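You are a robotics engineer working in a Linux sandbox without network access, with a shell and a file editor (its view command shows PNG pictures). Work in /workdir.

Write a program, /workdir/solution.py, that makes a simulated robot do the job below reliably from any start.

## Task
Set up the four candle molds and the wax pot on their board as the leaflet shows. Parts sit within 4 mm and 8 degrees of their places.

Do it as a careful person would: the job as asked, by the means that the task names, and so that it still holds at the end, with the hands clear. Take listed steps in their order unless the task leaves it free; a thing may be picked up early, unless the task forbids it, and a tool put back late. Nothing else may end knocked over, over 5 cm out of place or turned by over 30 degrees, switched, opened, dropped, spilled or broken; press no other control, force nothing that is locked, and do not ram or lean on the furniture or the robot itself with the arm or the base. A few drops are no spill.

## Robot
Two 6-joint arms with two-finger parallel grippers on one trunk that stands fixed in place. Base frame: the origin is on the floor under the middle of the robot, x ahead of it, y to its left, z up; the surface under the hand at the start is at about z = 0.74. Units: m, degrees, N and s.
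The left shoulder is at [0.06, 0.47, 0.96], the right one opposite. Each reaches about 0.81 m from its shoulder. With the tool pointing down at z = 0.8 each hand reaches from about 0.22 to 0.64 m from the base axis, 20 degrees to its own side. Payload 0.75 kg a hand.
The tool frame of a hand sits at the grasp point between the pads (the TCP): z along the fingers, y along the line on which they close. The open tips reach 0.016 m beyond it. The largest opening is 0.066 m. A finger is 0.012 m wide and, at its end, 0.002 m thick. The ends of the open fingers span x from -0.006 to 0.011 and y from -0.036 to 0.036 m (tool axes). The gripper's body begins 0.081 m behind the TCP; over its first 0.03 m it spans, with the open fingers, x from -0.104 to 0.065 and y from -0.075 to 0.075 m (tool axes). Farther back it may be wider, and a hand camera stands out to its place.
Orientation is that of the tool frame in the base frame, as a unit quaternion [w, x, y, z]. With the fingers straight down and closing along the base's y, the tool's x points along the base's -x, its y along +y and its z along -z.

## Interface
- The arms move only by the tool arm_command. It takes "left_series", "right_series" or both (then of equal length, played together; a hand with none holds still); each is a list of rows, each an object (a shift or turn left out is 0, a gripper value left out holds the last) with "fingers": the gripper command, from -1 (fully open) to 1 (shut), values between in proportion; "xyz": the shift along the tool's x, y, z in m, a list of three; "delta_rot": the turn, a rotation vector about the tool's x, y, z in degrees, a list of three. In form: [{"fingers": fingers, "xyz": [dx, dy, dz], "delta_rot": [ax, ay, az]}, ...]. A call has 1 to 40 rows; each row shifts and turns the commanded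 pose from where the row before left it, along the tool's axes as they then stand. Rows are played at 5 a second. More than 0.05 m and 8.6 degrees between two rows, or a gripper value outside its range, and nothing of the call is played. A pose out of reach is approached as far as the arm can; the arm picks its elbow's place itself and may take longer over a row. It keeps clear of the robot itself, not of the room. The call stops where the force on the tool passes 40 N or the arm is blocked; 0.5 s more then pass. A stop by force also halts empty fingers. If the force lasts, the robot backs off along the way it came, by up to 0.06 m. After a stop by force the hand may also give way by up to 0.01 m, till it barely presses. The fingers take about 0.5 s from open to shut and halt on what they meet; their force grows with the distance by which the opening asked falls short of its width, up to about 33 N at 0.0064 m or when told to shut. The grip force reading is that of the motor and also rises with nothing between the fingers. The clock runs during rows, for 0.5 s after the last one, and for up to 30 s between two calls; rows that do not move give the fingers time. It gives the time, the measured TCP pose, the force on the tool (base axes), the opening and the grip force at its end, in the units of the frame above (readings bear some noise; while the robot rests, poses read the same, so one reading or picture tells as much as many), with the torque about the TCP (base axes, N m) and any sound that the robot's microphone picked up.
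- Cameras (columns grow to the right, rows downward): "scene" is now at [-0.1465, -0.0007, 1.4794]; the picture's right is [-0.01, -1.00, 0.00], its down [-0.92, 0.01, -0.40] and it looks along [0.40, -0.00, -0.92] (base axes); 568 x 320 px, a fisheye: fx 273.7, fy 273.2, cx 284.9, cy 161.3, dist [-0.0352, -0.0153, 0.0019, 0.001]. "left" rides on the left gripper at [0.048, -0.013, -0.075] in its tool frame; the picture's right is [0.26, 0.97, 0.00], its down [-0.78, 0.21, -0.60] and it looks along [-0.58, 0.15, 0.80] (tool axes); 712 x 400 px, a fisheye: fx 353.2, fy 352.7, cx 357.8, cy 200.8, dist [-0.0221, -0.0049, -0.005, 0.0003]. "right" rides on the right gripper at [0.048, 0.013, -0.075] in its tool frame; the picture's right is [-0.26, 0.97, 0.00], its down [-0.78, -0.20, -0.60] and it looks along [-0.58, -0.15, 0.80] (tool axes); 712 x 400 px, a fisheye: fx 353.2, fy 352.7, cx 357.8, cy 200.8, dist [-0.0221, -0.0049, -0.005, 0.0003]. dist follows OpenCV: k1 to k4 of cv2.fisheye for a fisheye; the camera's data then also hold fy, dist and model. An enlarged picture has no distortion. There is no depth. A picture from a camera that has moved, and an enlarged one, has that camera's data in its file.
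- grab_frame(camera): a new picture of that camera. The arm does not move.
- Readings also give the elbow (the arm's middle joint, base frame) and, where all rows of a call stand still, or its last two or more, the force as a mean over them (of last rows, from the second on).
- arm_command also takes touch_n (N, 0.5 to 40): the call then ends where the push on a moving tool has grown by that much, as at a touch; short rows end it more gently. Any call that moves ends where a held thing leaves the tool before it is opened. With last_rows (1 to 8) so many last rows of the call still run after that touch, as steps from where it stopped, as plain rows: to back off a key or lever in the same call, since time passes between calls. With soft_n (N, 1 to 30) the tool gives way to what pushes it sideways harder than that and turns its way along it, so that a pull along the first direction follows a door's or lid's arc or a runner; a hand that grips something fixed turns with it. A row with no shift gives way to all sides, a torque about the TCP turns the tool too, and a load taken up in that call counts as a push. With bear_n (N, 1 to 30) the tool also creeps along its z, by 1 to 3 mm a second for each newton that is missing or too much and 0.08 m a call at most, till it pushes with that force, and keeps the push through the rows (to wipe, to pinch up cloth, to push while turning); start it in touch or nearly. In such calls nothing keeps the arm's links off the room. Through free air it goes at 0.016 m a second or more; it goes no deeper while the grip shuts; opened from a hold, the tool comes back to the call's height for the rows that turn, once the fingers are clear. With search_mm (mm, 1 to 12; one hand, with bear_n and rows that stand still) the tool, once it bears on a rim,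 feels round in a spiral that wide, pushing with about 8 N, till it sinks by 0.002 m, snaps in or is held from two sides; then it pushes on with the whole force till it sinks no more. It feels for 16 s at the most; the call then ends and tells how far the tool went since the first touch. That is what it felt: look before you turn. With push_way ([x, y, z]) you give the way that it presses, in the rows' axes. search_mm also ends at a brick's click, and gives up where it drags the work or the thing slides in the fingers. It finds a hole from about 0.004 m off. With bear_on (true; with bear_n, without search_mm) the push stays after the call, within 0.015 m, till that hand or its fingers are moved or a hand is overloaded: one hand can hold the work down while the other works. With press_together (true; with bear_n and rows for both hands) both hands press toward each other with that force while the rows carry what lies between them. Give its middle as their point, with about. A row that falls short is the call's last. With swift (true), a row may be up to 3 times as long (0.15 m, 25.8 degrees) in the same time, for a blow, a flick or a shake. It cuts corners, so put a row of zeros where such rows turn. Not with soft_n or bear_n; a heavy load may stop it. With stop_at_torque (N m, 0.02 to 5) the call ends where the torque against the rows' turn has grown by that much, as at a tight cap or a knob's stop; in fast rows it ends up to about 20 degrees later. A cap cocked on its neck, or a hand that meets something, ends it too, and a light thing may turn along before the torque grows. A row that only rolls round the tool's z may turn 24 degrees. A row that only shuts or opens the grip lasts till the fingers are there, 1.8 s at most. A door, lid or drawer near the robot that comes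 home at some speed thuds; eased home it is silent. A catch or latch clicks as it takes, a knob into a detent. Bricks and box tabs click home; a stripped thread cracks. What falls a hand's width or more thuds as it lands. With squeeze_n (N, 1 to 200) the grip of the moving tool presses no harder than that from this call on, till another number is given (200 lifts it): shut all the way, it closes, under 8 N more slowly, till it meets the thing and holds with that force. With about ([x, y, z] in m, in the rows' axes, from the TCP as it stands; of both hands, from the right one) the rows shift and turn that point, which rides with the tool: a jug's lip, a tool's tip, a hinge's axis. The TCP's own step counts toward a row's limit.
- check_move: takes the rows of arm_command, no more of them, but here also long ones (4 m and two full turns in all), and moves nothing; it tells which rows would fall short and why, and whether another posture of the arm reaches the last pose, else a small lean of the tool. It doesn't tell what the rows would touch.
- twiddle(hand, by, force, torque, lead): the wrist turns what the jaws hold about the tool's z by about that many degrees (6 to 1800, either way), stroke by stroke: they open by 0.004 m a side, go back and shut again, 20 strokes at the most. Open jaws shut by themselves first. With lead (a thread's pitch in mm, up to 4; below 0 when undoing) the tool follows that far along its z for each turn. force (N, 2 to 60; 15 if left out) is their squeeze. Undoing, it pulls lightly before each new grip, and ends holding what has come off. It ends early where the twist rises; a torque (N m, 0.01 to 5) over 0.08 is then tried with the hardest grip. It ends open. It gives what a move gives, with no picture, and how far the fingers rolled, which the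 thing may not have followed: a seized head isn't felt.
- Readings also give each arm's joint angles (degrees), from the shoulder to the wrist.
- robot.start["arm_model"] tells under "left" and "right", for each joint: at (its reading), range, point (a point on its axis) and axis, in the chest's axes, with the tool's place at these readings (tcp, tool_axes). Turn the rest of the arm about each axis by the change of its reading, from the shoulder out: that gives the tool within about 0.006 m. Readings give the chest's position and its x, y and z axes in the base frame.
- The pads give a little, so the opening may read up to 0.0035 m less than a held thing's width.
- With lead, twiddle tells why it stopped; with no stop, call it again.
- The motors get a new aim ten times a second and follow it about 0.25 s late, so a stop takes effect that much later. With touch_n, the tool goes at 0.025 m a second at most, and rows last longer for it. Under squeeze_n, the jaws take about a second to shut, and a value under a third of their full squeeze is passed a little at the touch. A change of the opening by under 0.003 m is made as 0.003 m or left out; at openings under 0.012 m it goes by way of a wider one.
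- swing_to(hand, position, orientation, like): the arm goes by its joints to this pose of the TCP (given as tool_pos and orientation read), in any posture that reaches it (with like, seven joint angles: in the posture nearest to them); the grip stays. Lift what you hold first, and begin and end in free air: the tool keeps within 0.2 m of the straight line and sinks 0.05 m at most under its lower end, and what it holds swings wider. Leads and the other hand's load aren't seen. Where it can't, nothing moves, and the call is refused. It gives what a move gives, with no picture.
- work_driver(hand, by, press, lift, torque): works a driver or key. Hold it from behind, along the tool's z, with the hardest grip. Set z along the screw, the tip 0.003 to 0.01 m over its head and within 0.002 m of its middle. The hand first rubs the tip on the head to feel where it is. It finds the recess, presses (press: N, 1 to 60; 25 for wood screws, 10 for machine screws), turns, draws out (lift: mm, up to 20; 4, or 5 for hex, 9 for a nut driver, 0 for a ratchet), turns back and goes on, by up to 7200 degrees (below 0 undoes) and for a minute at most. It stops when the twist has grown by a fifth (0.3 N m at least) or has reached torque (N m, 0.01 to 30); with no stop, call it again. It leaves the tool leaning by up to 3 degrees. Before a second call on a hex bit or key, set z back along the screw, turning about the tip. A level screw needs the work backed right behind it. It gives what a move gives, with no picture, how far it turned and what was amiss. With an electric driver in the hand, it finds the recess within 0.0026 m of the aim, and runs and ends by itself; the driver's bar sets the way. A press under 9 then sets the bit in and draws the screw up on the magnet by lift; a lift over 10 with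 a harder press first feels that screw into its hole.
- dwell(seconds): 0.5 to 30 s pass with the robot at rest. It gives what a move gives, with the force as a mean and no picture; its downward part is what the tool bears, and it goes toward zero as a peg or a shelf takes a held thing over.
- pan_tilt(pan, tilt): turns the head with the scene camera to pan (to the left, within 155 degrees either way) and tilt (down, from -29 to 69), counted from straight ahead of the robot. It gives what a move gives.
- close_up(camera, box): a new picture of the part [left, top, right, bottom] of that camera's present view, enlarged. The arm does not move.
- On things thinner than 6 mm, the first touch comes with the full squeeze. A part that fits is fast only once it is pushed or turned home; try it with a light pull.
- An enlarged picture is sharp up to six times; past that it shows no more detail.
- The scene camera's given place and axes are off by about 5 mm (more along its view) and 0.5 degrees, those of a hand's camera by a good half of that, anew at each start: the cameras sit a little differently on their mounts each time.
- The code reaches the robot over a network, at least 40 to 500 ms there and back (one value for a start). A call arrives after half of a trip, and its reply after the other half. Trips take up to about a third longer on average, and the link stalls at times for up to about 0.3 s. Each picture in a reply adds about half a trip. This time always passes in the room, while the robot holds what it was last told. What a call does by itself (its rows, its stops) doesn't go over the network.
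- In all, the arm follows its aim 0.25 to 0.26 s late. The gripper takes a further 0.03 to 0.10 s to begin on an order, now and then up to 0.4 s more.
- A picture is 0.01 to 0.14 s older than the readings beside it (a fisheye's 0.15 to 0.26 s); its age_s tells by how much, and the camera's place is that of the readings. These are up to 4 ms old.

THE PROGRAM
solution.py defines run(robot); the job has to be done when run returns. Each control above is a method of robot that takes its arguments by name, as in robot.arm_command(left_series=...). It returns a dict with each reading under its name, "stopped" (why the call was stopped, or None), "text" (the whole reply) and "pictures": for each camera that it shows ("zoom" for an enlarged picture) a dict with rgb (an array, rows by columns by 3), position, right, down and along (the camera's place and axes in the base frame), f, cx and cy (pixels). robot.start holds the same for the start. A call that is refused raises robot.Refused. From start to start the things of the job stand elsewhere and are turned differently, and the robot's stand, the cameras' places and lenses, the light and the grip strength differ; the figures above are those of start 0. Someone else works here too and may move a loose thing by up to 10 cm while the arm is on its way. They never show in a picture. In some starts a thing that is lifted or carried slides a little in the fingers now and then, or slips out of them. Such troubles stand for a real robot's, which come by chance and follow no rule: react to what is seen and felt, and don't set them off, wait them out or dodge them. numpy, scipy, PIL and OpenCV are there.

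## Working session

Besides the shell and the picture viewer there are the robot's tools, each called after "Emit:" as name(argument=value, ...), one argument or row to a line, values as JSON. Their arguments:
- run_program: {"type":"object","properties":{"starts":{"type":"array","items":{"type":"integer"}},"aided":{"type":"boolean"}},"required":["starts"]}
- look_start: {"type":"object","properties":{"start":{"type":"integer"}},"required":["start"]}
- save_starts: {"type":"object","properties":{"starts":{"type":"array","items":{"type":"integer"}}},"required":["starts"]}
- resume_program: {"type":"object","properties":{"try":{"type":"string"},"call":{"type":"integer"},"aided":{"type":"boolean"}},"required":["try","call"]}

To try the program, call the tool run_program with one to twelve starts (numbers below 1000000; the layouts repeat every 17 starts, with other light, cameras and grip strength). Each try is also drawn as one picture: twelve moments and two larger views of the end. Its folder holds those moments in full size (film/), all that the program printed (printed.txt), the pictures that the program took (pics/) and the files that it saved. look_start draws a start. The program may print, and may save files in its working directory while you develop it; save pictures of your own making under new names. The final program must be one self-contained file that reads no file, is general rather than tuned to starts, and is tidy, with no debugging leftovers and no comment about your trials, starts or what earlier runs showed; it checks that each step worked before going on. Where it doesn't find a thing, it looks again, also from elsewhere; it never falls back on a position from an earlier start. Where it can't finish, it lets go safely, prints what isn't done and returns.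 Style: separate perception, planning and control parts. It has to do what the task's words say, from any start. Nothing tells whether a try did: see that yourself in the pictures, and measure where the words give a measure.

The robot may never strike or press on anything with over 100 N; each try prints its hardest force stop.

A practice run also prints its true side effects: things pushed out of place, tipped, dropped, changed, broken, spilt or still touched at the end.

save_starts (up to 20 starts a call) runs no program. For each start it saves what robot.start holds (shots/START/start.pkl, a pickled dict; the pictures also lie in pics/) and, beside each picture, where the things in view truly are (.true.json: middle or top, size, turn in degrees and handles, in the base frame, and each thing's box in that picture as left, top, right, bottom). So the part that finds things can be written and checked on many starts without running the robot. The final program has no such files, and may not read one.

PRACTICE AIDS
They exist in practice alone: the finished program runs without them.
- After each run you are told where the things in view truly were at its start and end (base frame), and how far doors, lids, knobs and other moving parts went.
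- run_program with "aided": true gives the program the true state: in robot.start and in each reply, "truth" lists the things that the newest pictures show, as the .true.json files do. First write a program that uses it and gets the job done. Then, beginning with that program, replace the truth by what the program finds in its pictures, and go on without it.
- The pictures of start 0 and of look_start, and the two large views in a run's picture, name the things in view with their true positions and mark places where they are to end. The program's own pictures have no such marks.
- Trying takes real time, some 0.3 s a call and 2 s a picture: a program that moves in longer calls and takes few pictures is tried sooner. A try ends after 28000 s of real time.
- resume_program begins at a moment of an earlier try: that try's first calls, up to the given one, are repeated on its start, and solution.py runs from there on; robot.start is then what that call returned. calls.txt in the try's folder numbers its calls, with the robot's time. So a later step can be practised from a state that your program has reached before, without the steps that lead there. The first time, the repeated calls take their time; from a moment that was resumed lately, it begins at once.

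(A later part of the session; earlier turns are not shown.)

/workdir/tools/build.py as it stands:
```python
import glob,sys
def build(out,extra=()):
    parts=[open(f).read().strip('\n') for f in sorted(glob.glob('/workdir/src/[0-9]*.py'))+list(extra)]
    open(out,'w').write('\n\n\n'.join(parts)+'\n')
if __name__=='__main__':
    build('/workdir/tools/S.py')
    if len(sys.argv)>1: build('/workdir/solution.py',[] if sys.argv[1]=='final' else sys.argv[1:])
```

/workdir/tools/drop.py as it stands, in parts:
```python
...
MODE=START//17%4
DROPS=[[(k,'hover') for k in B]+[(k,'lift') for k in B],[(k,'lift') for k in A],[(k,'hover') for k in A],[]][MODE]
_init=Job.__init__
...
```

Emit:
run_program(
  starts=[133,134,130],
  aided=true,
)

```text
start 133: the program ran to its end; ended at 1462 s after 580 calls; force stops 0; side effects: none; picture: runs/043_start133/film.png
truly, at the start (base frame, m): mold board middle [0.482, 0.01, 0.757], turned -88.0 degrees; floor seal middle [0.368, 0.075, 0.748], turned 28.0 degrees; side panel middle [0.586, 0.415, 0.794], turned -12.0 degrees; side panel middle [0.577, 0.374, 0.794], turned -12.0 degrees; side panel middle [0.569, 0.333, 0.794], turned -12.0 degrees; side panel middle [0.56, 0.292, 0.794], turned -12.0 degrees; clamp collar middle [0.344, 0.226, 0.752], turned 83.0 degrees; long bridge middle [0.61, 0.173, 0.749], turned 67.0 degrees; long wick pin middle [0.359, 0.415, 0.801], turned -124.0 degrees; votive mold middle [0.44, -0.297, 0.765], turned -75.0 degrees; short wick pin middle [0.362, -0.208, 0.78], turned -87.0 degrees; wick bar middle [0.516, -0.481, 0.749], turned 36.0 degrees; votive mold middle [0.334, -0.375, 0.765], turned -55.0 degrees; short wick pin middle [0.334, -0.059, 0.78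], turned -17.0 degrees; wick bar middle [0.429, -0.42, 0.749], turned 45.0 degrees; votive mold middle [0.553, -0.348, 0.765], turned -127.0 degrees
truly, at the end (base frame, m): mold board middle [0.482, 0.01, 0.757], turned -88.0 degrees; floor seal middle [0.477, 0.161, 0.776], turned 2.0 degrees; side panel middle [0.45, 0.159, 0.798], turned -88.0 degrees; side panel middle [0.477, 0.187, 0.798], turned 2.0 degrees; side panel middle [0.504, 0.161, 0.798], turned -88.0 degrees; side panel middle [0.478, 0.134, 0.798], turned 2.0 degrees; clamp collar middle [0.477, 0.16, 0.85], turned -178.0 degrees; long bridge middle [0.477, 0.16, 0.857], turned 92.0 degrees; long wick pin middle [0.477, 0.16, 0.831], turned -148.0 degrees; votive mold middle [0.479, 0.072, 0.773], turned -118.0 degrees; short wick pin middle [0.484, -0.064, 0.792], turned -158.0 degrees; wick bar middle [0.484, -0.064, 0.803], turned 2.0 degrees; votive mold middle [0.484, -0.065, 0.773], turned -142.0 degrees; short wick pin middle [0.479, 0.072, 0.792], turned 44.0 degrees; wick bar middle [0.482, 0.004, 0.803], turned -178.0 degrees; votive mold middle [0.482, 0.004, 0.773], turned -140.0 degrees
Placed a floor seal.
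Placed a wide panel.
Placed a wide panel.
Placed a narrow panel.
Placed a narrow panel.
Placed a collar.
Placed a bridge.
Placed a long wick pin.
Placed a votive mold.
Placed a votive mold.
Placed a votive mold.
Placed a short wick pin.
Placed a short wick pin.
Placed a short wick pin.
Placed a wick bar.
Placed a wick bar.
Placed a wick bar.
Placed a wax pot.
All parts are in place.
placed 18 calls 580 t 1461.5 cpu 168

start 134: the program ran to its end; ended at 1398 s after 627 calls; force stops 0; side effects: none; picture: runs/043_start134/film.png
truly, at the start (base frame, m): mold board middle [0.533, 0.115, 0.757], turned -90.0 degrees; floor seal middle [0.431, 0.183, 0.748], turned 146.0 degrees; side panel middle [0.522, 0.514, 0.794], turned 3.0 degrees; side panel middle [0.524, 0.473, 0.794], turned 3.0 degrees; side panel middle [0.527, 0.431, 0.794], turned 3.0 degrees; side panel middle [0.529, 0.389, 0.794], turned 3.0 degrees; clamp collar middle [0.487, 0.617, 0.752], turned -110.0 degrees; long bridge middle [0.746, 0.375, 0.749], turned -156.0 degrees; long wick pin middle [0.395, 0.44, 0.801], turned -79.0 degrees; votive mold middle [0.407, -0.35, 0.765], turned 7.0 degrees; short wick pin middle [0.45, -0.137, 0.78], turned 107.0 degrees; wick bar middle [0.577, -0.211, 0.749], turned -87.0 degrees; votive mold middle [0.552, -0.285, 0.765], turned 177.0 degrees; short wick pin middle [0.431, 0.364, 0.78], turned -96.0 degrees; wick bar middle [0.632, -0.054, 0.749], turned -48.0 degrees; votive mold middle [0.574, -0.137, 0.765], turned -3.0 degrees
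truly, at the end (base frame, m): mold board middle [0.533, 0.114, 0.757], turned -90.0 degrees; floor seal middle [0.533, 0.265, 0.776], turned 180.0 degrees; side panel middle [0.506, 0.265, 0.798], turned -90.0 degrees; side panel middle [0.561, 0.265, 0.798], turned -91.0 degrees; side panel middle [0.533, 0.237, 0.798], turned 0.0 degrees; clamp collar middle [0.533, 0.265, 0.85], turned 180.0 degrees; long bridge middle [0.533, 0.265, 0.857], turned 90.0 degrees; long wick pin middle [0.533, 0.265, 0.831], turned -1.0 degrees; votive mold middle [0.534, 0.041, 0.773], turned -56.0 degrees; short wick pin middle [0.534, 0.041, 0.792], turned 16.0 degrees; wick bar middle [0.533, 0.042, 0.803], turned -180.0 degrees; votive mold middle [0.534, 0.107, 0.773], turned -137.0 degrees; short wick pin middle [0.535, 0.176, 0.792], turned -6.0 degrees; wick bar middle [0.535, 0.177, 0.803], turned 180.0 degrees; votive mold middle [0.534, 0.177, 0.773], turned 132.0 degrees; short wick pin middle [0.535, 0.108, 0.792], turned 100.0 degrees
Placed a floor seal.
Placed a wide panel.
Placed a wide panel.
Placed a narrow panel.
Placed a narrow panel.
Placed a collar.
Placed a bridge.
Placed a long wick pin.
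Placed a votive mold.
Placed a votive mold.
Placed a votive mold.
Placed a short wick pin.
Placed a short wick pin.
Placed a short wick pin.
Setback: the wick bar isn't where it was.
Placed a wick bar.
Placed a wick bar.
Placed a wick bar.
Placed a wax pot.
All parts are in place.
placed 18 calls 627 t 1398.1 cpu 156

start 130: the program ran to its end; ended at 2132 s after 869 calls; force stops 0; side effects: none; picture: runs/043_start130/film.png
truly, at the start (base frame, m): mold board middle [0.563, 0.012, 0.757], turned 107.0 degrees; floor seal middle [0.384, 0.04, 0.748], turned 12.0 degrees; side panel middle [0.459, 0.445, 0.794], turned 5.0 degrees; side panel middle [0.462, 0.403, 0.794], turned 5.0 degrees; side panel middle [0.465, 0.361, 0.794], turned 5.0 degrees; side panel middle [0.469, 0.319, 0.794], turned 5.0 degrees; clamp collar middle [0.388, 0.14, 0.752], turned -110.0 degrees; long bridge middle [0.344, 0.356, 0.749], turned 74.0 degrees; long wick pin middle [0.364, 0.44, 0.801], turned -80.0 degrees; votive mold middle [0.314, -0.125, 0.765], turned -14.0 degrees; short wick pin middle [0.305, -0.057, 0.78], turned -54.0 degrees; wick bar middle [0.516, -0.27, 0.749], turned -113.0 degrees; votive mold middle [0.538, -0.455, 0.765], turned -2.0 degrees; short wick pin middle [0.412, -0.116, 0.78], turned -70.0 degrees; wick bar middle [0.58, -0.403, 0.749], turned -7.0 degrees; votive mold middle [0.328, -0.435, 0.765], turned -14.0 degrees
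truly, at the end (base frame, m): mold board middle [0.562, 0.011, 0.757], turned 107.0 degrees; floor seal middle [0.606, -0.132, 0.776], turned -73.0 degrees; side panel middle [0.632, -0.124, 0.798], turned 107.0 degrees; side panel middle [0.598, -0.106, 0.798], turned 17.0 degrees; side panel middle [0.58, -0.14, 0.798], turned 107.0 degrees; side panel middle [0.614, -0.158, 0.798], turned -163.0 degrees; clamp collar middle [0.606, -0.133, 0.85], turned -163.0 degrees; long bridge middle [0.606, -0.132, 0.857], turned 107.0 degrees; long wick pin middle [0.605, -0.133, 0.831], turned -29.0 degrees; votive mold middle [0.54, 0.082, 0.773], turned 17.0 degrees; short wick pin middle [0.541, 0.082, 0.792], turned -37.0 degrees; wick bar middle [0.54, 0.082, 0.803], turned -163.0 degrees; votive mold middle [0.58, -0.047, 0.773], turned -120.0 degrees; short wick pin middle [0.562, 0.017, 0.792], turned -53.0 degrees; wick bar middle [0.58, -0.046, 0.803], turned 17.0 degrees; votive mold middle [0.561, 0.017, 0.773], turned -75.0 degrees
Placed a floor seal.
Placed a wide panel.
Placed a wide panel.
Placed a narrow panel.
Placed a narrow panel.
Placed a collar.
Placed a bridge.
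Placed a long wick pin.
Placed a votive mold.
Placed a votive mold.
Placed a votive mold.
Placed a short wick pin.
Placed a short wick pin.
Placed a short wick pin.
Placed a wick bar.
Placed a wick bar.
Placed a wick bar.
Placed a wax pot.
All parts are in place.
placed 18 calls 869 t 2132.3 cpu 248
```

```bash
cd /workdir/tools; python3 st.py 043
```

```text
043_start130 75:wide panel hand_over; 92:wide panel hand_over; 106:wide panel hand_over; 158:wide panel(20.0)#2; 172:wide panel hand_over; 186:wide panel hand_over; 199:wide panel hand_over; 238:wide panel(36.0)#2; 259:narrow panel hand_over; 320:narrow panel hand_over; 413:bridge set_down; 460:long wick pin hand_over; 480:long wick pin dh[-2.3 -0.  -0. ][0.  1.2 0. ]; 605:short wick pin dh[2.4 0.2 8.7][ 0.2 -1.3 -0. ]; 703:wick bar set_down; 719:wick bar dh[0.  0.3 3.5][ 0.2 -0.  -0.1]; 787:wick bar set_down; 834:wax pot set_down
    low: WAb=0.00@347 FIb=0.17@369 WA.wide pan=0.58@129
043_start133 223:bridge dh[-0.1  0.1  3. ][ 0.5 -0.4 -0.3]; 511:wick bar set_down
    low: WA.wick bar=0.46@527 WA.narrow p=0.50@174 FIr=0.58@62
043_start134 221:bridge dh[ 0.4  0.1 -2.4][ 0.1 -2.9  0. ]; 296:votive mold set_down; 335:votive mold set_down; 406:short wick pin dh[-0.5 -0.  -3. ][ 0.  -0.1  0. ]; 453:wick bar Setback: the wick bar isn't where it was.; 547:wick bar set_down; 581:wick bar(38.0)#2
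    low: FI.wick bar=0.00@453 WAb=0.39@253 FIb=0.42@262 WA.wick bar=0.47@568 WA.narrow p=0.59@133
```

View /workdir/runs/043_start130/film.png

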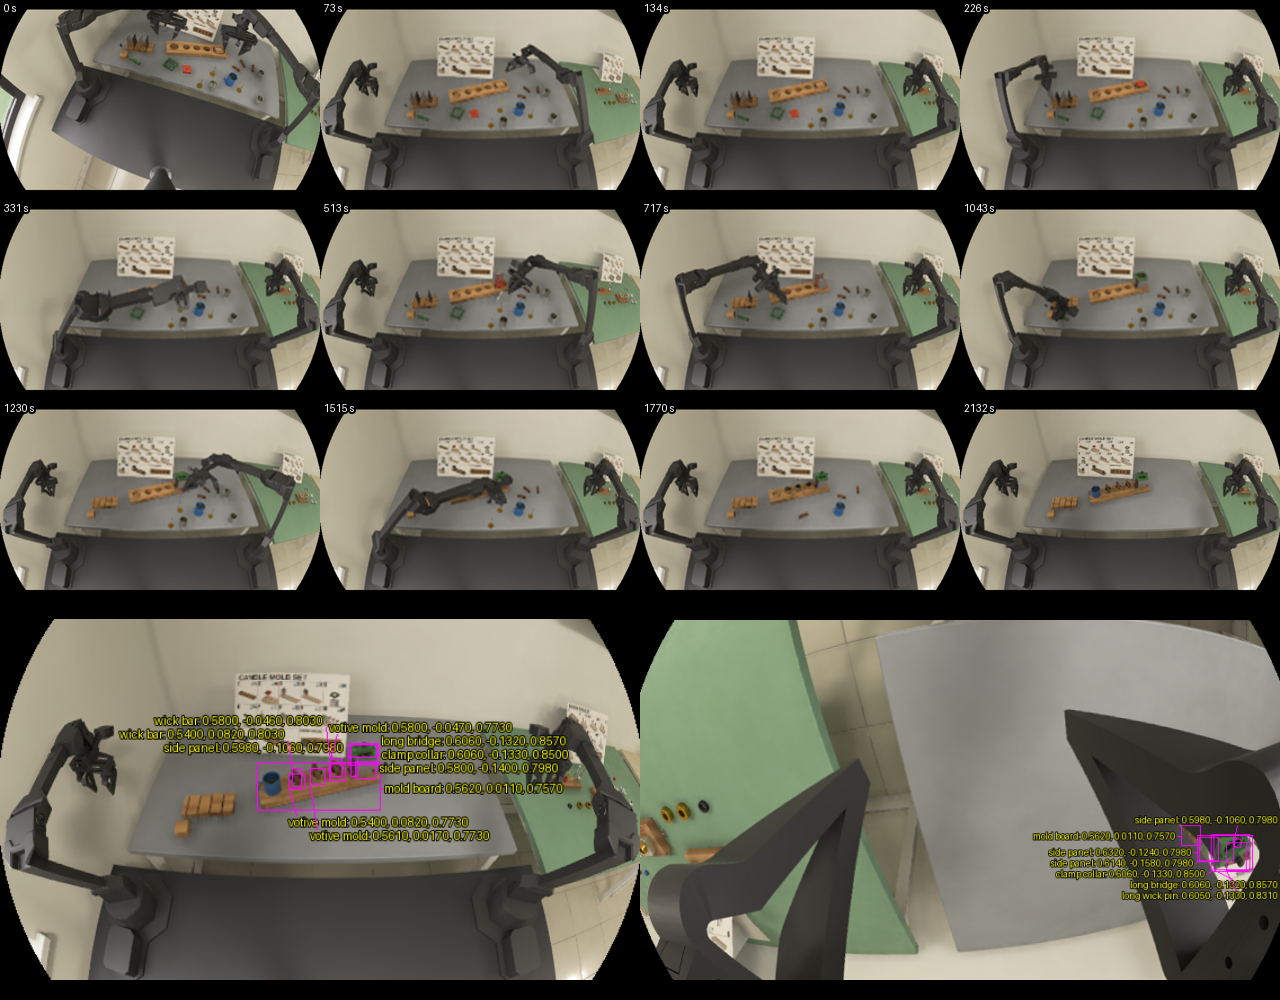

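```bash
cd /workdir; cat src/32_eyes.py src/31_search.py
```

```text
# ======================================================================================================================
# Perception: keeping track of the scene
# ======================================================================================================================

INVENTORY = [RACK, BLOCK, POT, SEAL, COLLAR, BRIDGE] + [SHORT_PIN] * 3 + [BAR] * 3 + [MOLD] * 3
PANEL_FACE = np.array(list(itertools.product((-15, 0, 15), (0,), (80, 90)))) * MM
STRIPS = ((0.16, 0.66), (-0.28, 0.32), (-0.64, -0.14))
HEAD_TURNS = ((0, 50), (8, 60), (-8, 42))
LEAST_MERIT = 0.44
PLAY_IN = {RACK: spread((7, 1.5, 0.4), (3, 0.5, 1)), BLOCK: spread((1.5, 1.5, 0.4), (3, 3, 1))}
PLAYS_IN_HAND = (spread((2, 0.7, 1.5), (2, 6, 2.5)), spread((8, 0.7, 14), (2, 25, 2.5)),
                 spread((20, 0.7, 25), (2, 60, 2.5)), spread((3, 4, 4), (40, 6, 2.5)))
PLAYS_IN_SEAT = spread((2, 2, 1), (3, 3, 5)), spread((3, 3, 4), (4, 6, 5)), spread((6, 6, 10), (10, 10, 20))


class Trouble(Exception):
    """A step didn't work."""


class Scene:
    """What is known of the things on the table."""

    def __init__(self):
        self.board, self.leaflet = Thing(BOARD, np.eye(4), lost=True), Thing(LEAFLET, upright(0.76, 0, TABLE_Z))
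        self.all = [self.board, self.leaflet] + [Thing(kind, np.eye(4), lost=True) for kind in INVENTORY]
        self.placed, self.footprints = {}, []

    def things(self):
        return [thing for thing in self.all if not thing.lost and not (isinstance(thing.base, Thing) and thing.base.lost)]

    def lost(self):
        return [thing for thing in self.all if thing.lost]

    def loose(self, kind):
        return [thing for thing in self.things() if thing.kind is kind and thing not in self.placed.values()]

    def seat(self, place):
        return self.board.pose @ place.seat

    def cloud(self, without=None):
        return np.vstack([thing.skin() for thing in self.things() if thing is not without])


class Eyes:
    """Takes pictures and brings the scene and the arms' calibrations up to date with them.

    Once a hand's camera is calibrated, its pose is taken as it is reckoned, and what it sees is moved to match.
    """

    def __init__(self, link, scene):
        self.link, self.scene, self.head = link, scene, None
        self.lenses = {name: Lens(picture) for name, picture in link.readings["pictures"].items()}

    def view(self, name, camera, points, margin):
        lens = self.lenses[name]
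        box = lens.box_round(carry(inverse(camera.pose), points), margin)
        return View(self.link.call("close_up", camera=name, box=box)["pictures"]["zoom"], camera, lens.gains)

    def hand_view(self, arm, points, margin):
        """A picture of the points from a hand's camera, and all that may hide something in it."""
        camera = Body(arm.pose @ arm.mount)
        fingers = Body(inverse(arm.mount), fingers_shape(round(arm.width(), 3)), camera)
        return self.view(arm.side, camera, points, margin), [*self.scene.things(), fingers]

    def survey(self):
        """Looks for all lost things from the head, which turns another way if it doesn't find the board."""
        for pan, tilt in HEAD_TURNS:
            turned = self.head is None
            if turned:
                self.link.call("pan_tilt", pan=pan, tilt=tilt)
                self.head = Body(camera_pose(self.link.call("grab_frame", camera="scene")["pictures"]["scene"]))
            views = [self.view("scene", self.head, np.array(list(itertools.product((0.24, 0.78), ys, (0.74, 0.8)))), 0)
                     for ys in STRIPS]
            if self.scene.board.lost:
                self.find_board(views, turned)
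            if not self.scene.board.lost:
                if turned:
                    self.find_leaflet(views[1])
                return self.find_lost(views)
            self.head = None
        raise Trouble("the board isn't to be seen")

    def scan(self, arm, spot):
        """Looks for all lost things round a spot from a hand."""
        self.find_lost([self.hand_view(arm, square_round(spot, 0.15), 0)[0]])

    def find_board(self, views, with_head):
        board = self.scene.board
        for found in search(views[1:2], BOARD, 1, []):
            board.pose = found.pose
        doubts = {board: sliding(board, 20, 5)}
        if with_head:
            doubts[self.head] = Doubt(self.head, self.head.pose, spread((4, 4, 7), 0.5))
        sightings = [Sighting(view, board, self.scene.placed.values()) for view in views]
        fit(sightings, doubts, (4 * MM, 2 * MM, 1 * MM))
        board.lost = sightings[1].merit() < LEAST_MERIT

    def find_leaflet(self, view):
        leaflet = self.scene.leaflet
        sighting = Sighting(view, leaflet)
        leaflet.pose = sweep([sighting], leaflet.pose, spread((160, 250, 0), (0, 0, 30)), 8 * MM, 30000) @ leaflet.pose
        fit([sighting], {leaflet: sliding(leaflet, 20, 5)}, (10 * MM, 5 * MM, 3 * MM))

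    def find_lost(self, views):
        """Looks for lost things on the table: for one that was handled, near where it was and also lying over."""
        scene = self.scene
        for kind in dict.fromkeys(thing.kind for thing in scene.lost()):
            lost = [thing for thing in scene.lost() if thing.kind is kind]
            where = (lost[0].pose[:2, 3] + [[-0.2], [0.2]], kind.tips) if lost[0].handled else ()
            for thing, (found, merit) in zip(lost, search(views, kind, len(lost), scene.things(), *where).items()):
                if merit > LEAST_MERIT:
                    thing.base, thing.local, thing.lost = None, found.pose, False
                    thing.fell_from = found.pose if lean_of(found.pose) > 0.1 else None
                    scene.footprints.append(thing.pose[:2, 3])
                    self.fill_holder(views, thing)

    def find_fallen(self, part, looks):
        """Looks for a fallen part in pictures from several sides, each with what may hide something in it."""
        merit, found = search_fallen(*zip(*looks), part, self.scene.things())
        if merit > LEAST_MERIT:
            part.pose, part.lost = found, False

    def fill_holder(self, views, holder):
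        """Adds the long pin to its block and the panels to their rack; the narrow panels are the dark ones."""
        known = {thing.kind for thing in self.scene.all}
        if holder.kind is BLOCK and LONG_PIN not in known:
            self.scene.all.append(Thing(LONG_PIN, pose((0, 0, 4 * MM)), holder))
        if holder.kind is RACK and WIDE_PANEL not in known:
            slots = sorted((pose((0, y * MM, 4 * MM)) for y in RACK_SLOTS),
                           key=lambda slot: brightness(views, carry(holder.pose @ slot, PANEL_FACE)))
            self.scene.all += [Thing(kind, slot, holder) for kind, slot in zip([NARROW_PANEL] * 2 + [WIDE_PANEL] * 2, slots)]

    def find_mount(self, arm):
        """Measures where the hand's camera sits, from how it sees the open fingers."""
        camera, fingers = Body(arm.mount), Body(np.eye(4), finger_edges(WIDEST))
        sighting = Sighting(self.view(arm.side, camera, fingers.shape.points[::8] * (1, 0.5, 1), 200), fingers)
        doubts = {camera: Doubt(camera, camera.pose, spread(3, 0.3))}
        camera.pose = inverse(sweep([sighting], np.eye(4), spread(9, 0))) @ camera.pose
        fit([sighting], doubts, (1 * MM, 0.5 * MM, 0.3 * MM))
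        if sighting.support() < 0.8:
            raise Trouble(f"the {arm.side} camera doesn't see its fingers")
        arm.mount, arm.mount_measured = camera.pose, True

    def calibrate(self, arm):
        """Learns from a look at the board, if that shows it well, how far the arm's readings are off."""
        board = self.scene.board
        view, blockers = self.hand_view(arm, carry(board.pose, board.shape.points[::20]), 200)
        camera, sighting = view.camera, Sighting(view, board, blockers)
        turn = np.clip(3 * np.linalg.norm(arm.calibration.deviations(arm.angles())[3:]) / DEG, 2.5, 9)
        camera.pose = inverse(sweep([sighting], camera.pose, spread(0, turn), 3 * MM, 30000)) @ camera.pose
        sighting.pick_edges()
        if len(sighting.points) > 100:
            pivot = pose(carry(board.pose, sighting.points.mean(axis=0)))
            camera.pose = inverse(sweep([sighting], pivot, spread((9, 9, 12), (2, 2, 1)), 1 * MM, 30000)) @ camera.pose
            covariance = fit([sighting], {camera: Doubt(camera, camera.pose, spread(15, 4))},
                             (3 * MM, 2 * MM, 1.2 * MM, 0.7 * MM, 0.4 * MM))[camera]
            if sighting.support() > 0.7:
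                to_tool = step_transfer(inverse(arm.mount))
                arm.calibration.learn(arm.angles(), camera.pose @ inverse(arm.mount), to_tool @ covariance @ to_tool.T)

    def find_base(self, view, blockers, base, spot):
        """Finds the board or a holder near its known pose, if enough of it is in the picture."""
        known, base.pose = base.pose, upright(*base.pose[:2, 3], TABLE_Z, yaw_of(base.pose))
        sighting, (shift, turn) = Sighting(view, base, blockers), (4, 0.8) if base.kind is BOARD else (10, 6)
        if len(sighting.points) < 60:
            base.pose = known
        elif sighting.find(pose(spot), *plays_on_table(shift, turn)) < 0.35:
            base.lost = True
            raise Trouble(f"the {base.kind.name} isn't where it was")

    def find_part(self, arm, part):
        """Finds a part near its known pose, from the hand that is to take it."""
        holder = part.base if isinstance(part.base, Thing) else None
        shown = [part, holder] if holder else [part]
        view, blockers = self.hand_view(arm, np.vstack([thing.corners() for thing in shown]), 60 / len(shown) ** 2)
        if holder:
            self.find_base(view, blockers, holder, part.pose[:3, 3])
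            pivot, plays = part.pose, (PLAY_IN[holder.kind], spread((9, 4, 8), 7))
        elif part.base or part.fell_from is not None:
            pivot, plays = pose(part.middle()), (spread(5, 3), spread(10, 6))
        else:
            pivot, plays = pose(part.pose[:3, 3]), plays_on_table(14, 10 if part.kind.folds else 0)
        if Sighting(view, part, blockers).find(pivot, *plays) < 0.4:
            if holder:
                part.fall()
            part.lost = not part.base
            raise Trouble(f"the {part.kind.name} isn't where it was")

    def find_load(self, arm, look=None):
        """Finds how the load sits in the fingers, much as it was taken unless it has plainly slid; tells whether it could."""
        view, blockers = look or self.hand_view(arm, arm.load.corners(), 50)
        load, before = arm.load, arm.load.local
        load.local = arm.first_hold
        if Sighting(view, load, blockers).find(arm.pose @ TIPS, *PLAYS_IN_HAND) < 0.35:
            load.local = before
            return False
        if has_slid(load, inverse(arm.first_hold), 3 * MM, 7 * DEG):
            arm.first_hold = load.local
        return True

    def check_load(self, arm, look=None):
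        if not self.find_load(arm, look):
            raise Trouble(f"the {arm.load.kind.name} isn't in the hand as it should be")
        if has_slid(arm.load, arm.grip.tool, 12 * MM, 12 * DEG):
            raise Trouble(f"the {arm.load.kind.name} has slid far in the fingers")

    def watch(self, arm, spot, guides, free, pressed):
        """Finds the board round a spot and the parts that are in the given places on it.

        It also finds how the load is held: always if that is free, and as far as it shows if it has been pressed.
        """
        parts = [self.scene.placed[guide] for guide in guides]
        points = np.vstack([square_round(spot, 0.06), *(part.corners() for part in (*parts, arm.load))])
        view, blockers = self.hand_view(arm, points, 25)
        if free:
            self.check_load(arm, (view, blockers))
        elif pressed:
            Sighting(view, arm.load, blockers).follow(arm.pose @ TIPS, PLAYS_IN_HAND[0])
        self.find_base(view, blockers, self.scene.board, spot)
        for part in parts:
            Sighting(view, part, blockers).follow(part.pose, spread((1.5, 1.5, 0.5), (2, 2, 3)))

    def find_seated(self, arm, part):
        """Finds a part that has been let go at its berth on the board; gives the support."""
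        part.local = part.berths[self.scene.board]
        spot = part.pose[:3, 3]
        view, blockers = self.hand_view(arm, np.vstack([part.corners(), square_round(spot, 0.05)]), 25)
        self.find_base(view, blockers, self.scene.board, spot)
        return Sighting(view, part, blockers).find(part.pose, *PLAYS_IN_SEAT)


def has_slid(load, tool, shift, turn):
    """Whether the fingertips are farther on their load than a shift or a turn from where they were with the tool at a pose."""
    return np.greater(apart(tool @ TIPS, inverse(load.local) @ TIPS), (shift, turn)).any()


def square_round(spot, half):
    return spot + half * np.c_[QUADRANTS, np.zeros(4)]


def plays_on_table(shift, turn):
    """How far a thing on the table may seem to be off: first with the camera's height taken as known, then not."""
    return spread((shift, shift, 1.2), (0.3, 0.3, turn)), spread((shift + 3, shift + 3, 8), (1, 1, turn))


def brightness(views, points):
    view = max(views, key=lambda view: view.contains(carry(inverse(view.camera.pose), points)).sum())
    return np.median(sample(view.rgb, view.project(carry(inverse(view.camera.pose), points))[None]).mean(axis=2))
# ======================================================================================================================
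# Perception: searching the table
# ======================================================================================================================

WHOLE_TABLE = np.array([(0.2, -0.7), (0.85, 0.7)])


class Thing(Body):
    """A thing of some kind. While it is lost, its pose is the last one known.

    Its berths are the poses on other things in which it has sat, or was about to. If it has fallen, it may lie anyhow.
    """

    def __init__(self, kind, local, base=None, lost=False):
        super().__init__(local, kind.shape, base)
        self.kind, self.lost, self.handled, self.fell_from = kind, lost, False, None
        self.berths = {base: local} if base else {}

    def fall(self):
        self.put_on(None)
        self.lost, self.fell_from = True, self.pose

    def middle(self):
        return carry(self.pose, self.shape.middle)

    def corners(self):
        return carry(self.pose, self.shape.corners)

    def skin(self):
        return carry(self.pose, self.shape.skin)

    def distance(self, points):
        return self.shape.distance(carry(inverse(self.pose), points))

    def overlaps(self, other):
        return np.linalg.norm(self.middle() - other.middle()) < 24 * MM or other.distance(self.skin()).min() < -1.5 * MM


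def likely_spots(view, shape, area, stride, known):
    """Points in an area that are free of known things and where the picture has the shape's colour nearby."""
    spots = np.stack(np.meshgrid(*map(np.arange, *area, (stride, stride))), axis=-1).reshape(-1, 2)
    spots = np.c_[spots, np.full(len(spots), TABLE_Z + min(shape.size[2] / 2, 12 * MM))]
    seen = carry(inverse(view.camera.pose), spots)
    keep, radius = view.contains(seen), shape.size[:2].min() / 2
    if shape.colour:
        to_colour = cv2.distanceTransform(1 - cv2.medianBlur(view.mask(shape.colour), 3), cv2.DIST_L2, 3)
        x, y = np.clip(view.project(seen), 0, view.size - 1).astype(int).T
        keep &= to_colour[y, x] * seen[:, 2] / view.focal < 0.7 * radius + stride
    spots = spots[keep]
    for other in known:
        spots = spots[other.distance(spots) > min(0.7 * radius, 12 * MM)]
    return spots[:, :2]


def rough_poses(view, kind, rest, area, stride, known):
    """Poses of a thing, resting as given, on a grid over an area, and their agreement with the picture."""
    camera, shape, poses, scores = view.camera, kind.shape, [np.zeros((0, 4, 4))], [np.zeros(0)]
    spots = likely_spots(view, shape, area, stride, known)
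    cells, cell_of = np.unique((spots / (50 * stride)).round(), axis=0, return_inverse=True)
    folds = kind.folds if lean_of(rest) < 0.1 else 1
    turns = int(4 * shape.size.max() / 2 / stride / folds) if folds else 1
    for cell in range(len(cells)):
        here = spots[cell_of.ravel() == cell]
        blur = 0.7 * stride * view.focal / np.linalg.norm(np.r_[here.mean(axis=0), TABLE_Z] - camera.pose[:3, 3])
        for yaw in np.arange(turns) * 2 * np.pi / turns / max(folds, 1):
            typical = upright(*here.mean(axis=0), TABLE_Z, yaw) @ rest
            tried = np.tile(typical, (len(here), 1, 1))
            tried[:, :2, 3] += here - here.mean(axis=0)
            edges = shape.edges(carry(inverse(typical), camera.pose[:3, 3]), 150)
            agreement = view.agreement(*edges, tried, shape.colour, blur)
            best = np.argsort(-agreement)[:30]
            poses.append(tried[best])
            scores.append(agreement[best])
    return np.vstack(poses), np.concatenate(scores)


def turn_handle(view, pot):
    """Turns a pot about its axis to where its handle is seen."""
    def seen(turned):
        handle = Sighting(view, Body(turned, HANDLE), [Body(turned, POT_BODY)])
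        return (handle.support() - 0.3) * len(handle.points)

    pot.pose = max((nudged(pot.pose, (0, 0, 0, 0, 0, turn * DEG)) for turn in range(0, 360, 4)), key=seen)


def search(views, kind, count, known, area=WHOLE_TABLE, tips=(0,)):
    """Up to count things of a kind that rest on the table apart from the known ones, each with its merit."""
    stride, guesses, found = np.clip(kind.shape.size.max() / 22, 3 * MM, 12 * MM), [], []
    for view, tip in itertools.product(views, tips):
        poses, scores = rough_poses(view, kind, kind.resting(pose(turn=(tip * DEG, 0, 0))), area, stride, known)
        for _ in range(2 * count + 3 if len(scores) else 0):
            best = poses[scores.argmax()]
            guesses.append((scores.max(), view, Thing(kind, best)))
            turned = np.abs(poses[:, :3, :3] - best[:3, :3]).max(axis=(1, 2)) > 0.5
            scores[(np.linalg.norm(poses[:, :3, 3] - best[:3, 3], axis=1) < 4 * stride) & ~turned] = 0
    for _, view, thing in sorted(guesses, key=lambda guess: -guess[0])[:3 * count + 4]:
        sighting = Sighting(view, thing, known)
        fit([sighting], {thing: sliding(thing, 2 * stride / MM, 10)}, (stride, 0.6 * stride, 0.4 * stride))
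        found.append((sighting.merit(), sighting))
    chosen = {}
    for merit, sighting in sorted(found, key=lambda pair: -pair[0]):
        thing = sighting.thing
        if len(chosen) < count and not any(thing.overlaps(other) for other in [*known, *chosen]):
            if kind is POT:
                turn_handle(sighting.view, thing)
                fit([sighting], {thing: sliding(thing, 1, 5)})
            chosen[thing] = merit
    return chosen


def tumbles(kind, stride):
    """Rotations of a thing in all the ways that it can lie, so fine that its ends move by about a stride."""
    length, breadth = kind.shape.size.max() / 2, kind.shape.size[:2].max() / 2
    spins = np.linspace(0, 2 * np.pi / kind.folds, int(2 * np.pi * breadth / stride / kind.folds) + 1, False) if kind.folds else (0,)
    for tip in np.arange(0, (max(kind.tips) or 30) * DEG + 2 * stride / length, stride / length).clip(0, np.pi):
        for way in np.linspace(0, 2 * np.pi, int(2 * np.pi * np.sin(tip) * length / stride) + 1, False):
            yield from (rotation((tip * np.cos(way), tip * np.sin(way), 0)) @ rotation((0, 0, spin)) for spin in spins)


def landings(thing, known, stride):
    """For each way that a fallen thing may be turned, its poses when it is let down on what lies round about."""
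    centre, cell, cells = thing.fell_from[:3, 3], 3 * MM, 70
    cloud = np.vstack([other.skin() for other in known])
    cloud = cloud[(np.abs(cloud - centre)[:, :2] < cells * cell).all(axis=1)]
    heights = np.full((2 * cells + 1,) * 2, TABLE_Z, np.float32)
    np.maximum.at(heights, tuple(((cloud - centre)[:, :2] / cell + cells).round().astype(int).T), cloud[:, 2])
    heights = cv2.morphologyEx(heights, cv2.MORPH_CLOSE, np.ones((5, 5), np.uint8))
    shifts = grid(np.full(2, 0.07), np.full(2, stride))
    shifts, skin = shifts[np.linalg.norm(shifts, axis=1) < 0.07], thing.shape.skin[::len(thing.shape.skin) // 150 + 1]
    for turn in tumbles(thing.kind, stride):
        points = skin @ turn.T
        under = sample(heights, (shifts[:, None] + points[:, :2])[..., ::-1] / cell + cells)
        poses = np.tile(pose(turn=turn), (len(shifts), 1, 1))
        poses[:, :3, 3] = np.c_[centre[:2] + shifts, (under - points[:, 2]).max(axis=1)]
        yield poses


def search_fallen(views, blockers, thing, known):
    """The merit and pose of a fallen thing, from pictures taken from several sides with what hides things in each."""
    shape, centre, stride = thing.shape, thing.fell_from[:3, 3], np.clip(thing.shape.size.max() / 12, 5 * MM, 8 * MM)

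    def best_of(poses):
        scores = -0.4 * np.linalg.norm(poses[:, :2, 3] - centre[:2], axis=1)
        for view in views:
            eye = view.camera.pose[:3, 3]
            edges = shape.edges(carry(inverse(poses[len(poses) // 2]), eye), 150)
            scores += view.agreement(*edges, poses, shape.colour, 0.7 * stride * view.focal / np.linalg.norm(eye - centre)) / len(views)
        return scores.max(), poses[scores.argmax()]

    def refined(guess, play, expected=False):
        trial = Thing(thing.kind, guess)
        sightings, pivot = [Sighting(view, trial, hiding) for view, hiding in zip(views, blockers)], pose(trial.middle())
        trial.pose = sweep(sightings, pivot, play, 1.5 * MM, 2000) @ guess
        fit(sightings, {trial: Doubt(trial, pivot, play)}, (2 * MM, 1.2 * MM, 0.8 * MM))
        found, merits = trial.pose, []
        for sighting in sightings:
            fit([sighting], {trial: Doubt(trial, pose(trial.middle()), spread(1, 0.5))}, (1.5 * MM, 0.7 * MM))
            merits.append(sighting.merit(expected))
            trial.pose = found
        taken = any(np.linalg.norm(trial.middle() - other.middle()) < 10 * MM for other in known if other.kind is thing.kind)
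        return 0.0 if taken else np.mean(sorted(merits)[-2:]), found

    scores, poses = map(np.array, zip(*map(best_of, landings(thing, known, stride))))
    outlines = (poses[:, :3, :3] * shape.size / 2).reshape(-1, 9), (poses @ np.r_[shape.middle, 1])[:, :3]
    guesses = list(poses[peaks(np.hstack(outlines), scores, 2 * stride, 12)])
    berths = [base.pose @ local for base, local in thing.berths.items()]
    guesses += [best_of(np.array([raised(berth, height) for height in np.arange(0, 0.1, 0.004)]))[1] for berth in berths]
    return max([refined(guess, spread(8, 12)) for guess in guesses] + [refined(berth, spread(2, 2), True) for berth in berths],
               key=lambda pair: pair[0])
```

```bash
cd /workdir; cat src/30_view.py
```

```text
# ======================================================================================================================
# Perception: pictures, and fitting models to them
# ======================================================================================================================

FAINT = 3.0 ** 2
CLEARLY_BETTER = 0.12


class View:
    """An enlarged picture, which has no distortion."""

    def __init__(self, picture, camera, gains):
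        self.camera = camera
        self.rgb = cv2.GaussianBlur(picture["rgb"] * gains, (0, 0), 0.9)
        self.size = np.array(self.rgb.shape[1::-1])
        self.focal, self.centre = float(picture["f"]), np.array([picture["cx"], picture["cy"]], np.float32)
        self.masks, self.fields = {}, {}

    def project(self, points):
        return points[..., :2] / np.maximum(points[..., 2:], 1e-4) * self.focal + self.centre

    def normals(self, points, tangents):
        """Unit normals in the picture of edges that are given in the camera's frame."""
        along = tangents[..., :2] * points[..., 2:] - points[..., :2] * tangents[..., 2:]
        return unit(np.stack([along[..., 1], -along[..., 0]], axis=-1))

    def contains(self, points, border=4):
        pixels = self.project(points)
        return (points[..., 2] > 0.01) & ((pixels > border) & (pixels < self.size - 1 - border)).all(axis=-1)

    @cached_property
    def hsv(self):
        return cv2.split(cv2.cvtColor(self.rgb / tint_of(self.rgb, 0.8) / 255, cv2.COLOR_RGB2HSV))

    def mask(self, colour):
        """Which pixels have one of the COLOURS."""
        if colour not in self.masks:
            (hue, saturation, value), (first, last, palest) = self.hsv, COLOURS[colour]
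            matches = ((hue - first) % 360 <= last - first) & (saturation >= palest) & (value > 0.06)
            self.masks[colour] = matches.astype(np.uint8)
        return self.masks[colour]

    def near(self, colour):
        """1 on and just beside pixels of the colour, else 0."""
        if colour is None:
            return np.ones(self.rgb.shape[:2], np.float32)
        return cv2.dilate(self.mask(colour), np.ones((7, 7), np.uint8)).astype(np.float32)

    def edge_field(self, colour, blur):
        """Edge directions as doubled angles, weighted by contrast and blurred; at half the picture's size."""
        blur = max(0.6, round(blur) / 2)
        if (colour, blur) not in self.fields:
            small = cv2.resize(self.rgb, None, fx=0.5, fy=0.5, interpolation=cv2.INTER_AREA)
            dx, dy = (cv2.Sobel(small, cv2.CV_32F, *order) / 8 for order in ((1, 0), (0, 1)))
            xx, yy, xy = (dx * dx).sum(axis=2), (dy * dy).sum(axis=2), (dx * dy).sum(axis=2)
            weight = self.near(colour)[::2, ::2] / (xx + yy + FAINT + 12 * np.median(xx + yy)) * max(1.0, blur)
            self.fields = {(colour, blur): cv2.GaussianBlur(np.dstack([xx - yy, 2 * xy]) * weight[..., None], (0, 0), blur)}
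        return self.fields[colour, blur]

    def agreement(self, points, tangents, poses, colour, blur):
        """How well the picture's edges agree with a thing's, for each of many poses of it."""
        every, edge_field, scores = len(points) // 150 + 1, self.edge_field(colour, blur), []
        points, tangents = (np.c_[array, np.full(len(array), last)][::every].T.astype(np.float32)
                            for array, last in ((points, 1), (tangents, 0)))
        lens = np.c_[np.diag([self.focal / 2, self.focal / 2, 0])[:, :2], np.r_[(self.centre - 0.5) / 2, 1]]
        projection = lens @ inverse(self.camera.pose)[:3]
        for chunk in np.array_split(poses, len(poses) // 300 + 1):
            rows = np.ascontiguousarray((projection @ chunk).transpose(1, 0, 2), np.float32).reshape(-1, 4)
            (x, y, depth), (dx, dy, dz) = ((rows @ array).reshape(3, len(chunk), -1) for array in (points, tangents))
            depth = np.maximum(depth, 1e-4)
            x, y = x / depth, y / depth
            dx, dy = dx - x * dz, dy - y * dz
            found = cv2.remap(edge_field, x, y, cv2.INTER_LINEAR)
            xx, yy = dx * dx, dy * dy
            matches = (found[..., 0] * (yy - xx) - found[..., 1] * 2 * dx * dy) / (xx + yy + 1e-6)
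            scores.append(np.clip(matches, -0.2, 0.8).mean(axis=1))
        return np.concatenate(scores)

    def edges_across(self, pixels, normals, reach, colour):
        """Offsets and weights of the strongest edges on lines of the given reach through the pixels."""
        offsets = np.arange(-reach - 2, reach + 3)
        lines = pixels[:, None] + offsets[None, :, None] * normals[:, None]
        sideways = (normals[:, ::-1] * (1, -1))[:, None]
        profile = np.mean([sample(self.rgb, lines + k * sideways) for k in (-2.5, 0, 2.5)], axis=0)
        slope = np.linalg.norm(profile[:, 2:] - profile[:, :-2], axis=2) / 2
        before, here, after = slope[:, :-2], slope[:, 1:-1], slope[:, 2:]
        strength = np.where((here > before) & (here >= after) & (here > 1.3), here, 0)
        strength = strength * sample(self.near(colour), lines[:, 2:-2])
        exact = offsets[2:-2] + np.clip(0.5 * (before - after) / np.minimum(before - 2 * here + after, -1e-6), -1, 1)
        best = np.argsort(-strength, axis=1)[:, :5]
        strength = np.take_along_axis(strength, best, axis=1)
        return np.take_along_axis(exact, best, axis=1), strength / (strength + 4.0)


def camera_pose(picture):
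    return pose(picture["position"], rotation_with([picture["right"], picture["down"], picture["along"]]))


def sample(image, pixels):
    return cv2.remap(image, pixels.astype(np.float32), None, cv2.INTER_LINEAR, borderMode=cv2.BORDER_REPLICATE)


def tint_of(rgb, greyness):
    """The colour cast of a picture, from the pixels whose weakest channel has at least that share of the strongest."""
    pixels = rgb[::4, ::4].reshape(-1, 3).astype(np.float32)
    low, high = pixels.min(axis=1), pixels.max(axis=1)
    grey = pixels[(low > np.maximum(greyness * high, 40)) & (high < 250)]
    return np.median(grey / grey.mean(axis=1, keepdims=True), axis=0) if len(grey) > 200 else np.ones(3, np.float32)


class Lens:
    """The fisheye of one camera, and the gains that even out its colours, going by a wide picture that is mostly grey."""

    def __init__(self, picture):
        self.matrix = np.array([[picture["f"], 0, picture["cx"]], [0, picture["fy"], picture["cy"]], [0, 0, 1]], float)
        self.distortion, self.size = np.array(picture["dist"], float), np.array(picture["rgb"].shape[1::-1])
        gain = np.clip(110 / np.percentile(picture["rgb"] + 1.0, 75), 1, 4)
        self.gains = (gain / tint_of(gain * picture["rgb"], 0)).astype(np.float32)

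    def project(self, points):
        flat = points[:, :2] / np.maximum(points[:, 2:], 0.01)
        return cv2.fisheye.distortPoints(flat[None], self.matrix, self.distortion)[0]

    def contains(self, points):
        pixels = self.project(points)
        return ((pixels > 5) & (pixels < self.size - 5)).all(axis=1)

    def box_round(self, points, margin):
        """A square within the picture round points in the camera's frame, with a margin in pixels."""
        pixels = np.clip(self.project(points), 0, self.size)
        side = int(np.clip(np.ptp(pixels, axis=0).max() + 2 * margin, self.size[0] / 5, self.size[1]))
        left, top = np.clip((pixels.min(axis=0) + pixels.max(axis=0) - side) / 2, 0, self.size - side).astype(int)
        return [int(left), int(top), int(left) + side, int(top) + side]


class Body:
    """A camera or a thing. If it has a base, it keeps its local pose on that as the base moves."""

    def __init__(self, local, shape=None, base=None):
        self.local, self.shape, self.base = local, shape, base

    @property
    def pose(self):
        return self.base.pose @ self.local if self.base else self.local

    @pose.setter
    def pose(self, where):
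        self.local = inverse(self.base.pose) @ where if self.base else where

    def put_on(self, base):
        where, self.base = self.pose, base
        self.pose = where


class Doubt:
    """How far a body may be from its present pose: standard deviations along and about the axes of a pivot."""

    def __init__(self, body, pivot, deviations):
        self.hinge, self.pivot, self.deviations = inverse(body.pose) @ pivot, pivot, deviations

    def rows(self, body):
        """Weighted equations that draw the body back to where it was."""
        return (step_transfer(self.hinge) / self.deviations[:, None],
                step_between(body.pose @ self.hinge, self.pivot) / self.deviations)


def sliding(thing, shift, turn, tilt=0.05):
    """The doubt about a thing that may have slid by millimetres, and turned or tilted by degrees, where it stands."""
    return Doubt(thing, pose(thing.pose[:3, 3]), spread((shift, shift, 0.2), (tilt, tilt, turn)))


class Sighting:
    """The edges of one thing in one picture."""

    def __init__(self, view, thing, blockers=()):
        self.view, self.camera, self.thing, self.blockers = view, view.camera, thing, blockers
        self.pick_edges()

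    def relative(self):
        return inverse(self.camera.pose) @ self.thing.pose

    def pick_edges(self, most=420):
        """Takes the model's edge points that should be visible, spread evenly over their length in the picture."""
        relative = self.relative()
        points, tangents = self.thing.shape.edges(inverse(relative)[:3, 3])
        seen = carry(relative, points)
        lengths = np.linalg.norm(np.cross(seen, tangents @ relative[:3, :3].T), axis=1) / (seen ** 2).sum(axis=1)
        keep = np.flatnonzero(self.view.contains(seen))
        for other in self.blockers:
            if other is not self.thing and len(keep):
                into_other = inverse(other.pose)
                there = carry(into_other @ self.thing.pose, points[keep])
                keep = keep[~other.shape.hides(carry(into_other, self.camera.pose[:3, 3]), there, 0.6 * MM)]
        self.in_sight = lengths[keep].sum() / (lengths.sum() + 1e-9)
        if len(keep):
            spacing = max(np.percentile(lengths[keep], 70), lengths[keep].sum() / most)
            keep = keep[np.diff(np.cumsum(lengths[keep]) // spacing, prepend=-1) > 0]
        self.points, self.tangents = points[keep], tangents[keep]

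    def scale(self):
        """Pixels to the metre at the thing."""
        return self.view.focal / np.median(carry(self.relative(), self.points)[:, 2])

    def find(self, pivot, *plays):
        """Moves the thing, within its play along and about the pivot's axes, to where it is seen; gives the support.

        Each further play is a wider one, which counts only if it explains the picture clearly better.
        """
        start, best = self.thing.pose, (-1.0, None)
        for play in plays:
            if best[0] + CLEARLY_BETTER < 1:
                self.thing.pose = start
                doubt = Doubt(self.thing, pivot, play / 2.5 + spread(0.05, 0.02))
                self.pick_edges()
                self.thing.pose = sweep([self], pivot, play) @ start
                fit([self], {self.thing: doubt})
                if (support := self.support()) > best[0] + CLEARLY_BETTER:
                    best = support, self.thing.pose
        support, self.thing.pose = best
        return support

    def follow(self, pivot, play):
        """Moves the thing within its play to where it is seen, unless too little of it shows."""
        before = self.thing.local
        if self.find(pivot, play) < 0.4:
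            self.thing.local = before

    def agreement(self, poses, blur):
        return self.view.agreement(self.points, self.tangents, poses, self.thing.shape.colour, blur)

    def measure(self, reach):
        """Looks for edges within reach (in pixels) of where the model's edges fall."""
        relative = self.relative()
        seen = carry(relative, self.points)
        self.pixels = self.view.project(seen)
        self.normals = self.view.normals(seen, self.tangents @ relative[:3, :3].T)
        self.offsets, self.weights = self.view.edges_across(self.pixels, self.normals, reach, self.thing.shape.colour)

    def misfit(self, tolerance):
        """For each model point the way to its likeliest edge, in pixels, and how far that match is trusted."""
        moved = ((self.view.project(carry(self.relative(), self.points)) - self.pixels) * self.normals).sum(axis=1)
        gaps = self.offsets - moved[:, None]
        trust = self.weights / (1 + (gaps / tolerance) ** 2) ** 2
        best = trust.argmax(axis=1)[:, None]
        return np.take_along_axis(gaps, best, axis=1)[:, 0], np.take_along_axis(trust, best, axis=1)[:, 0]

    def slopes(self):
        """How the edges move, in pixels, with a step of the camera and with a step of the thing."""
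        relative = self.relative()
        seen = carry(relative, self.points)
        pull = np.c_[self.normals, -(self.normals * seen[:, :2]).sum(axis=1) / seen[:, 2]] * self.view.focal
        pull /= seen[:, 2:]
        local = pull @ relative[:3, :3]
        return -np.c_[pull, np.cross(seen, pull)], np.c_[local, np.cross(self.points, local)]

    def share_on_edges(self):
        if len(self.points) < 12:
            return 0.0
        self.measure(4)
        limit = max(1.2, 0.3 * MM * self.scale())
        return float(((np.abs(self.offsets) < limit) & (self.weights > 0.3)).any(axis=1).mean())

    def support(self):
        """The share of the model's visible edge points that lie on an edge of the picture."""
        self.pick_edges()
        return self.share_on_edges()

    def traces(self, reach):
        """Place and direction of the edges in the picture, so scaled that 15 degrees count as much as the reach."""
        relative = self.relative()
        seen = carry(relative, self.points)
        x, y = self.view.normals(seen, self.tangents @ relative[:3, :3].T).T
        return np.c_[self.view.project(seen), 2 * reach * (x * x - y * y), 4 * reach * x * y]

    def merit(self, expected=False):
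        """How surely the thing is there, from 0 to 1, going by the edges that no known thing would explain as well.

        It counts against it if those are only a part of its edges, unless it is expected there.
        """
        self.pick_edges()
        if len(self.points) < 12:
            return 0.0
        reach, others = 3 * MM * self.scale(), [other for other in self.blockers if other is not self.thing]
        known = np.vstack([np.zeros((1, 4)), *(Sighting(self.view, other, others).traces(reach) for other in others)])
        own = KDTree(known).query(self.traces(reach))[0] > reach
        self.points, self.tangents = self.points[own], self.tangents[own]
        support, weight = self.share_on_edges(), 1 if expected else (1 + self.in_sight * own.mean()) / 2
        return weight * (support + self.agreement(self.thing.pose[None], 1)[0]) / 2 if support else 0.0


def sweep(sightings, pivot, play, finest=0.5 * MM, tries=8000):
    """The motion of a thing, within its play along and about the pivot's axes, that best matches its sightings.

    A coarse grid of motions is tried, then ever finer ones round the best few; a small motion wins a tie.
    """
    sightings = [sighting for sighting in sightings if len(sighting.points) >= 12]
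    if not sightings:
        return np.eye(4)
    at_pivot = inverse(pivot) @ sightings[0].thing.pose
    points = carry(at_pivot, sightings[0].points)
    levers = np.r_[1, 1, 1, [np.linalg.norm(np.delete(points, axis, axis=1), axis=1).mean() + MM for axis in range(3)]]
    stride = finest
    while np.prod(2 * np.round(play * levers / stride) + 1) > tries:
        stride *= 1.1
    steps = grid(play, stride / levers)
    while True:
        poses = pivot @ poses_of(steps) @ at_pivot
        scores = np.mean([sighting.agreement(poses, stride * sighting.scale()) for sighting in sightings], axis=0)
        scores -= 0.03 * ((steps / (play + 1e-9)) ** 2).sum(axis=1)
        if stride <= finest:
            return poses[scores.argmax()] @ inverse(sightings[0].thing.pose)
        best = peaks(steps * levers / stride, scores, 1.5, 14)
        stride *= 0.6
        steps = (steps[best, None] + grid(np.minimum(play, stride / levers), stride / levers)).reshape(-1, 6)


def fit(sightings, doubts, reaches=(1 * MM, 0.6 * MM, 0.35 * MM)):
    """Moves the doubted bodies so that the models' edges meet those in the pictures; gives each one's covariance."""
    place = {body: slice(6 * i, 6 * i + 6) for i, body in enumerate(doubts)}
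    for reach in reaches:
        for sighting in sightings:
            sighting.pick_edges()
        pixels = {sighting: max(1.5, reach * sighting.scale()) for sighting in sightings if len(sighting.points) >= 6}
        for sighting in pixels:
            sighting.measure(int(1.5 * pixels[sighting]) + 2)
        for tightness in (1.0, 0.8, 0.65, 0.5):
            rows, gaps = [], []
            for body, doubt in doubts.items():
                rows.append(np.zeros((6, 6 * len(doubts))))
                rows[-1][:, place[body]], gap = doubt.rows(body)
                gaps.append(gap)
            for sighting in pixels:
                gap, trust = sighting.misfit(max(1.0, tightness * pixels[sighting]))
                weight = np.sqrt(trust * min(1.0, 60 / len(gap))) / max(1.5, 0.4 * MM * sighting.scale())
                rows.append(np.zeros((len(gap), 6 * len(doubts))))
                gaps.append(gap * weight)
                for body, slope in zip((sighting.camera, sighting.thing), sighting.slopes()):
                    if body in place:
                        rows[-1][:, place[body]] = slope * weight[:, None]
            rows = np.vstack(rows)
            covariance = np.linalg.inv(rows.T @ rows)
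            step = covariance @ rows.T @ np.concatenate(gaps)
            for body in doubts:
                body.pose = nudged(body.pose, step[place[body]])
    return {body: covariance[place[body], place[body]] for body in doubts}


def step_transfer(relative):
    """Turns a small step of a frame into the step of another frame that rides on it at the relative pose."""
    back = relative[:3, :3].T
    lever = np.cross(relative[:3, 3], np.eye(3))
    return np.block([[back, back @ lever], [np.zeros((3, 3)), back]])


def grid(ranges, strides):
    """All points on a grid within the ranges on both sides of zero."""
    axes = [np.arange(-count, count + 1) * stride for count, stride in zip(np.round(ranges / strides), strides)]
    return np.stack(np.meshgrid(*axes, indexing="ij"), axis=-1).reshape(-1, len(axes))


def poses_of(steps):
    poses = np.tile(np.eye(4), (len(steps), 1, 1))
    poses[:, :3, :3], poses[:, :3, 3] = Rotation.from_rotvec(steps[:, 3:]).as_matrix(), steps[:, :3]
    return poses


def peaks(points, scores, radius, count):
    """The indices of the points with the best scores, no two of them within the radius."""
    order, best = np.argsort(-scores)[:5000], []
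    while len(order) and len(best) < count:
        best.append(order[0])
        order = order[np.linalg.norm(points[order] - points[order[0]], axis=1) > radius]
    return best
```

```bash
cd /workdir/tools; sed -i "s/^DROPS=\[\[(k,'hover') for k in B\]+\[(k,'lift') for k in B\]/DROPS=[[(k,'hover') for k in B[2:]]+[(k,'lift') for k in B[2:]]/" drop.py; grep -n DROPS= drop.py; python3 build.py dbg.py drop.py
```

```text
4:DROPS=[[(k,'hover') for k in B[2:]]+[(k,'lift') for k in B[2:]],[(k,'lift') for k in A],[(k,'hover') for k in A],[]][MODE]
```

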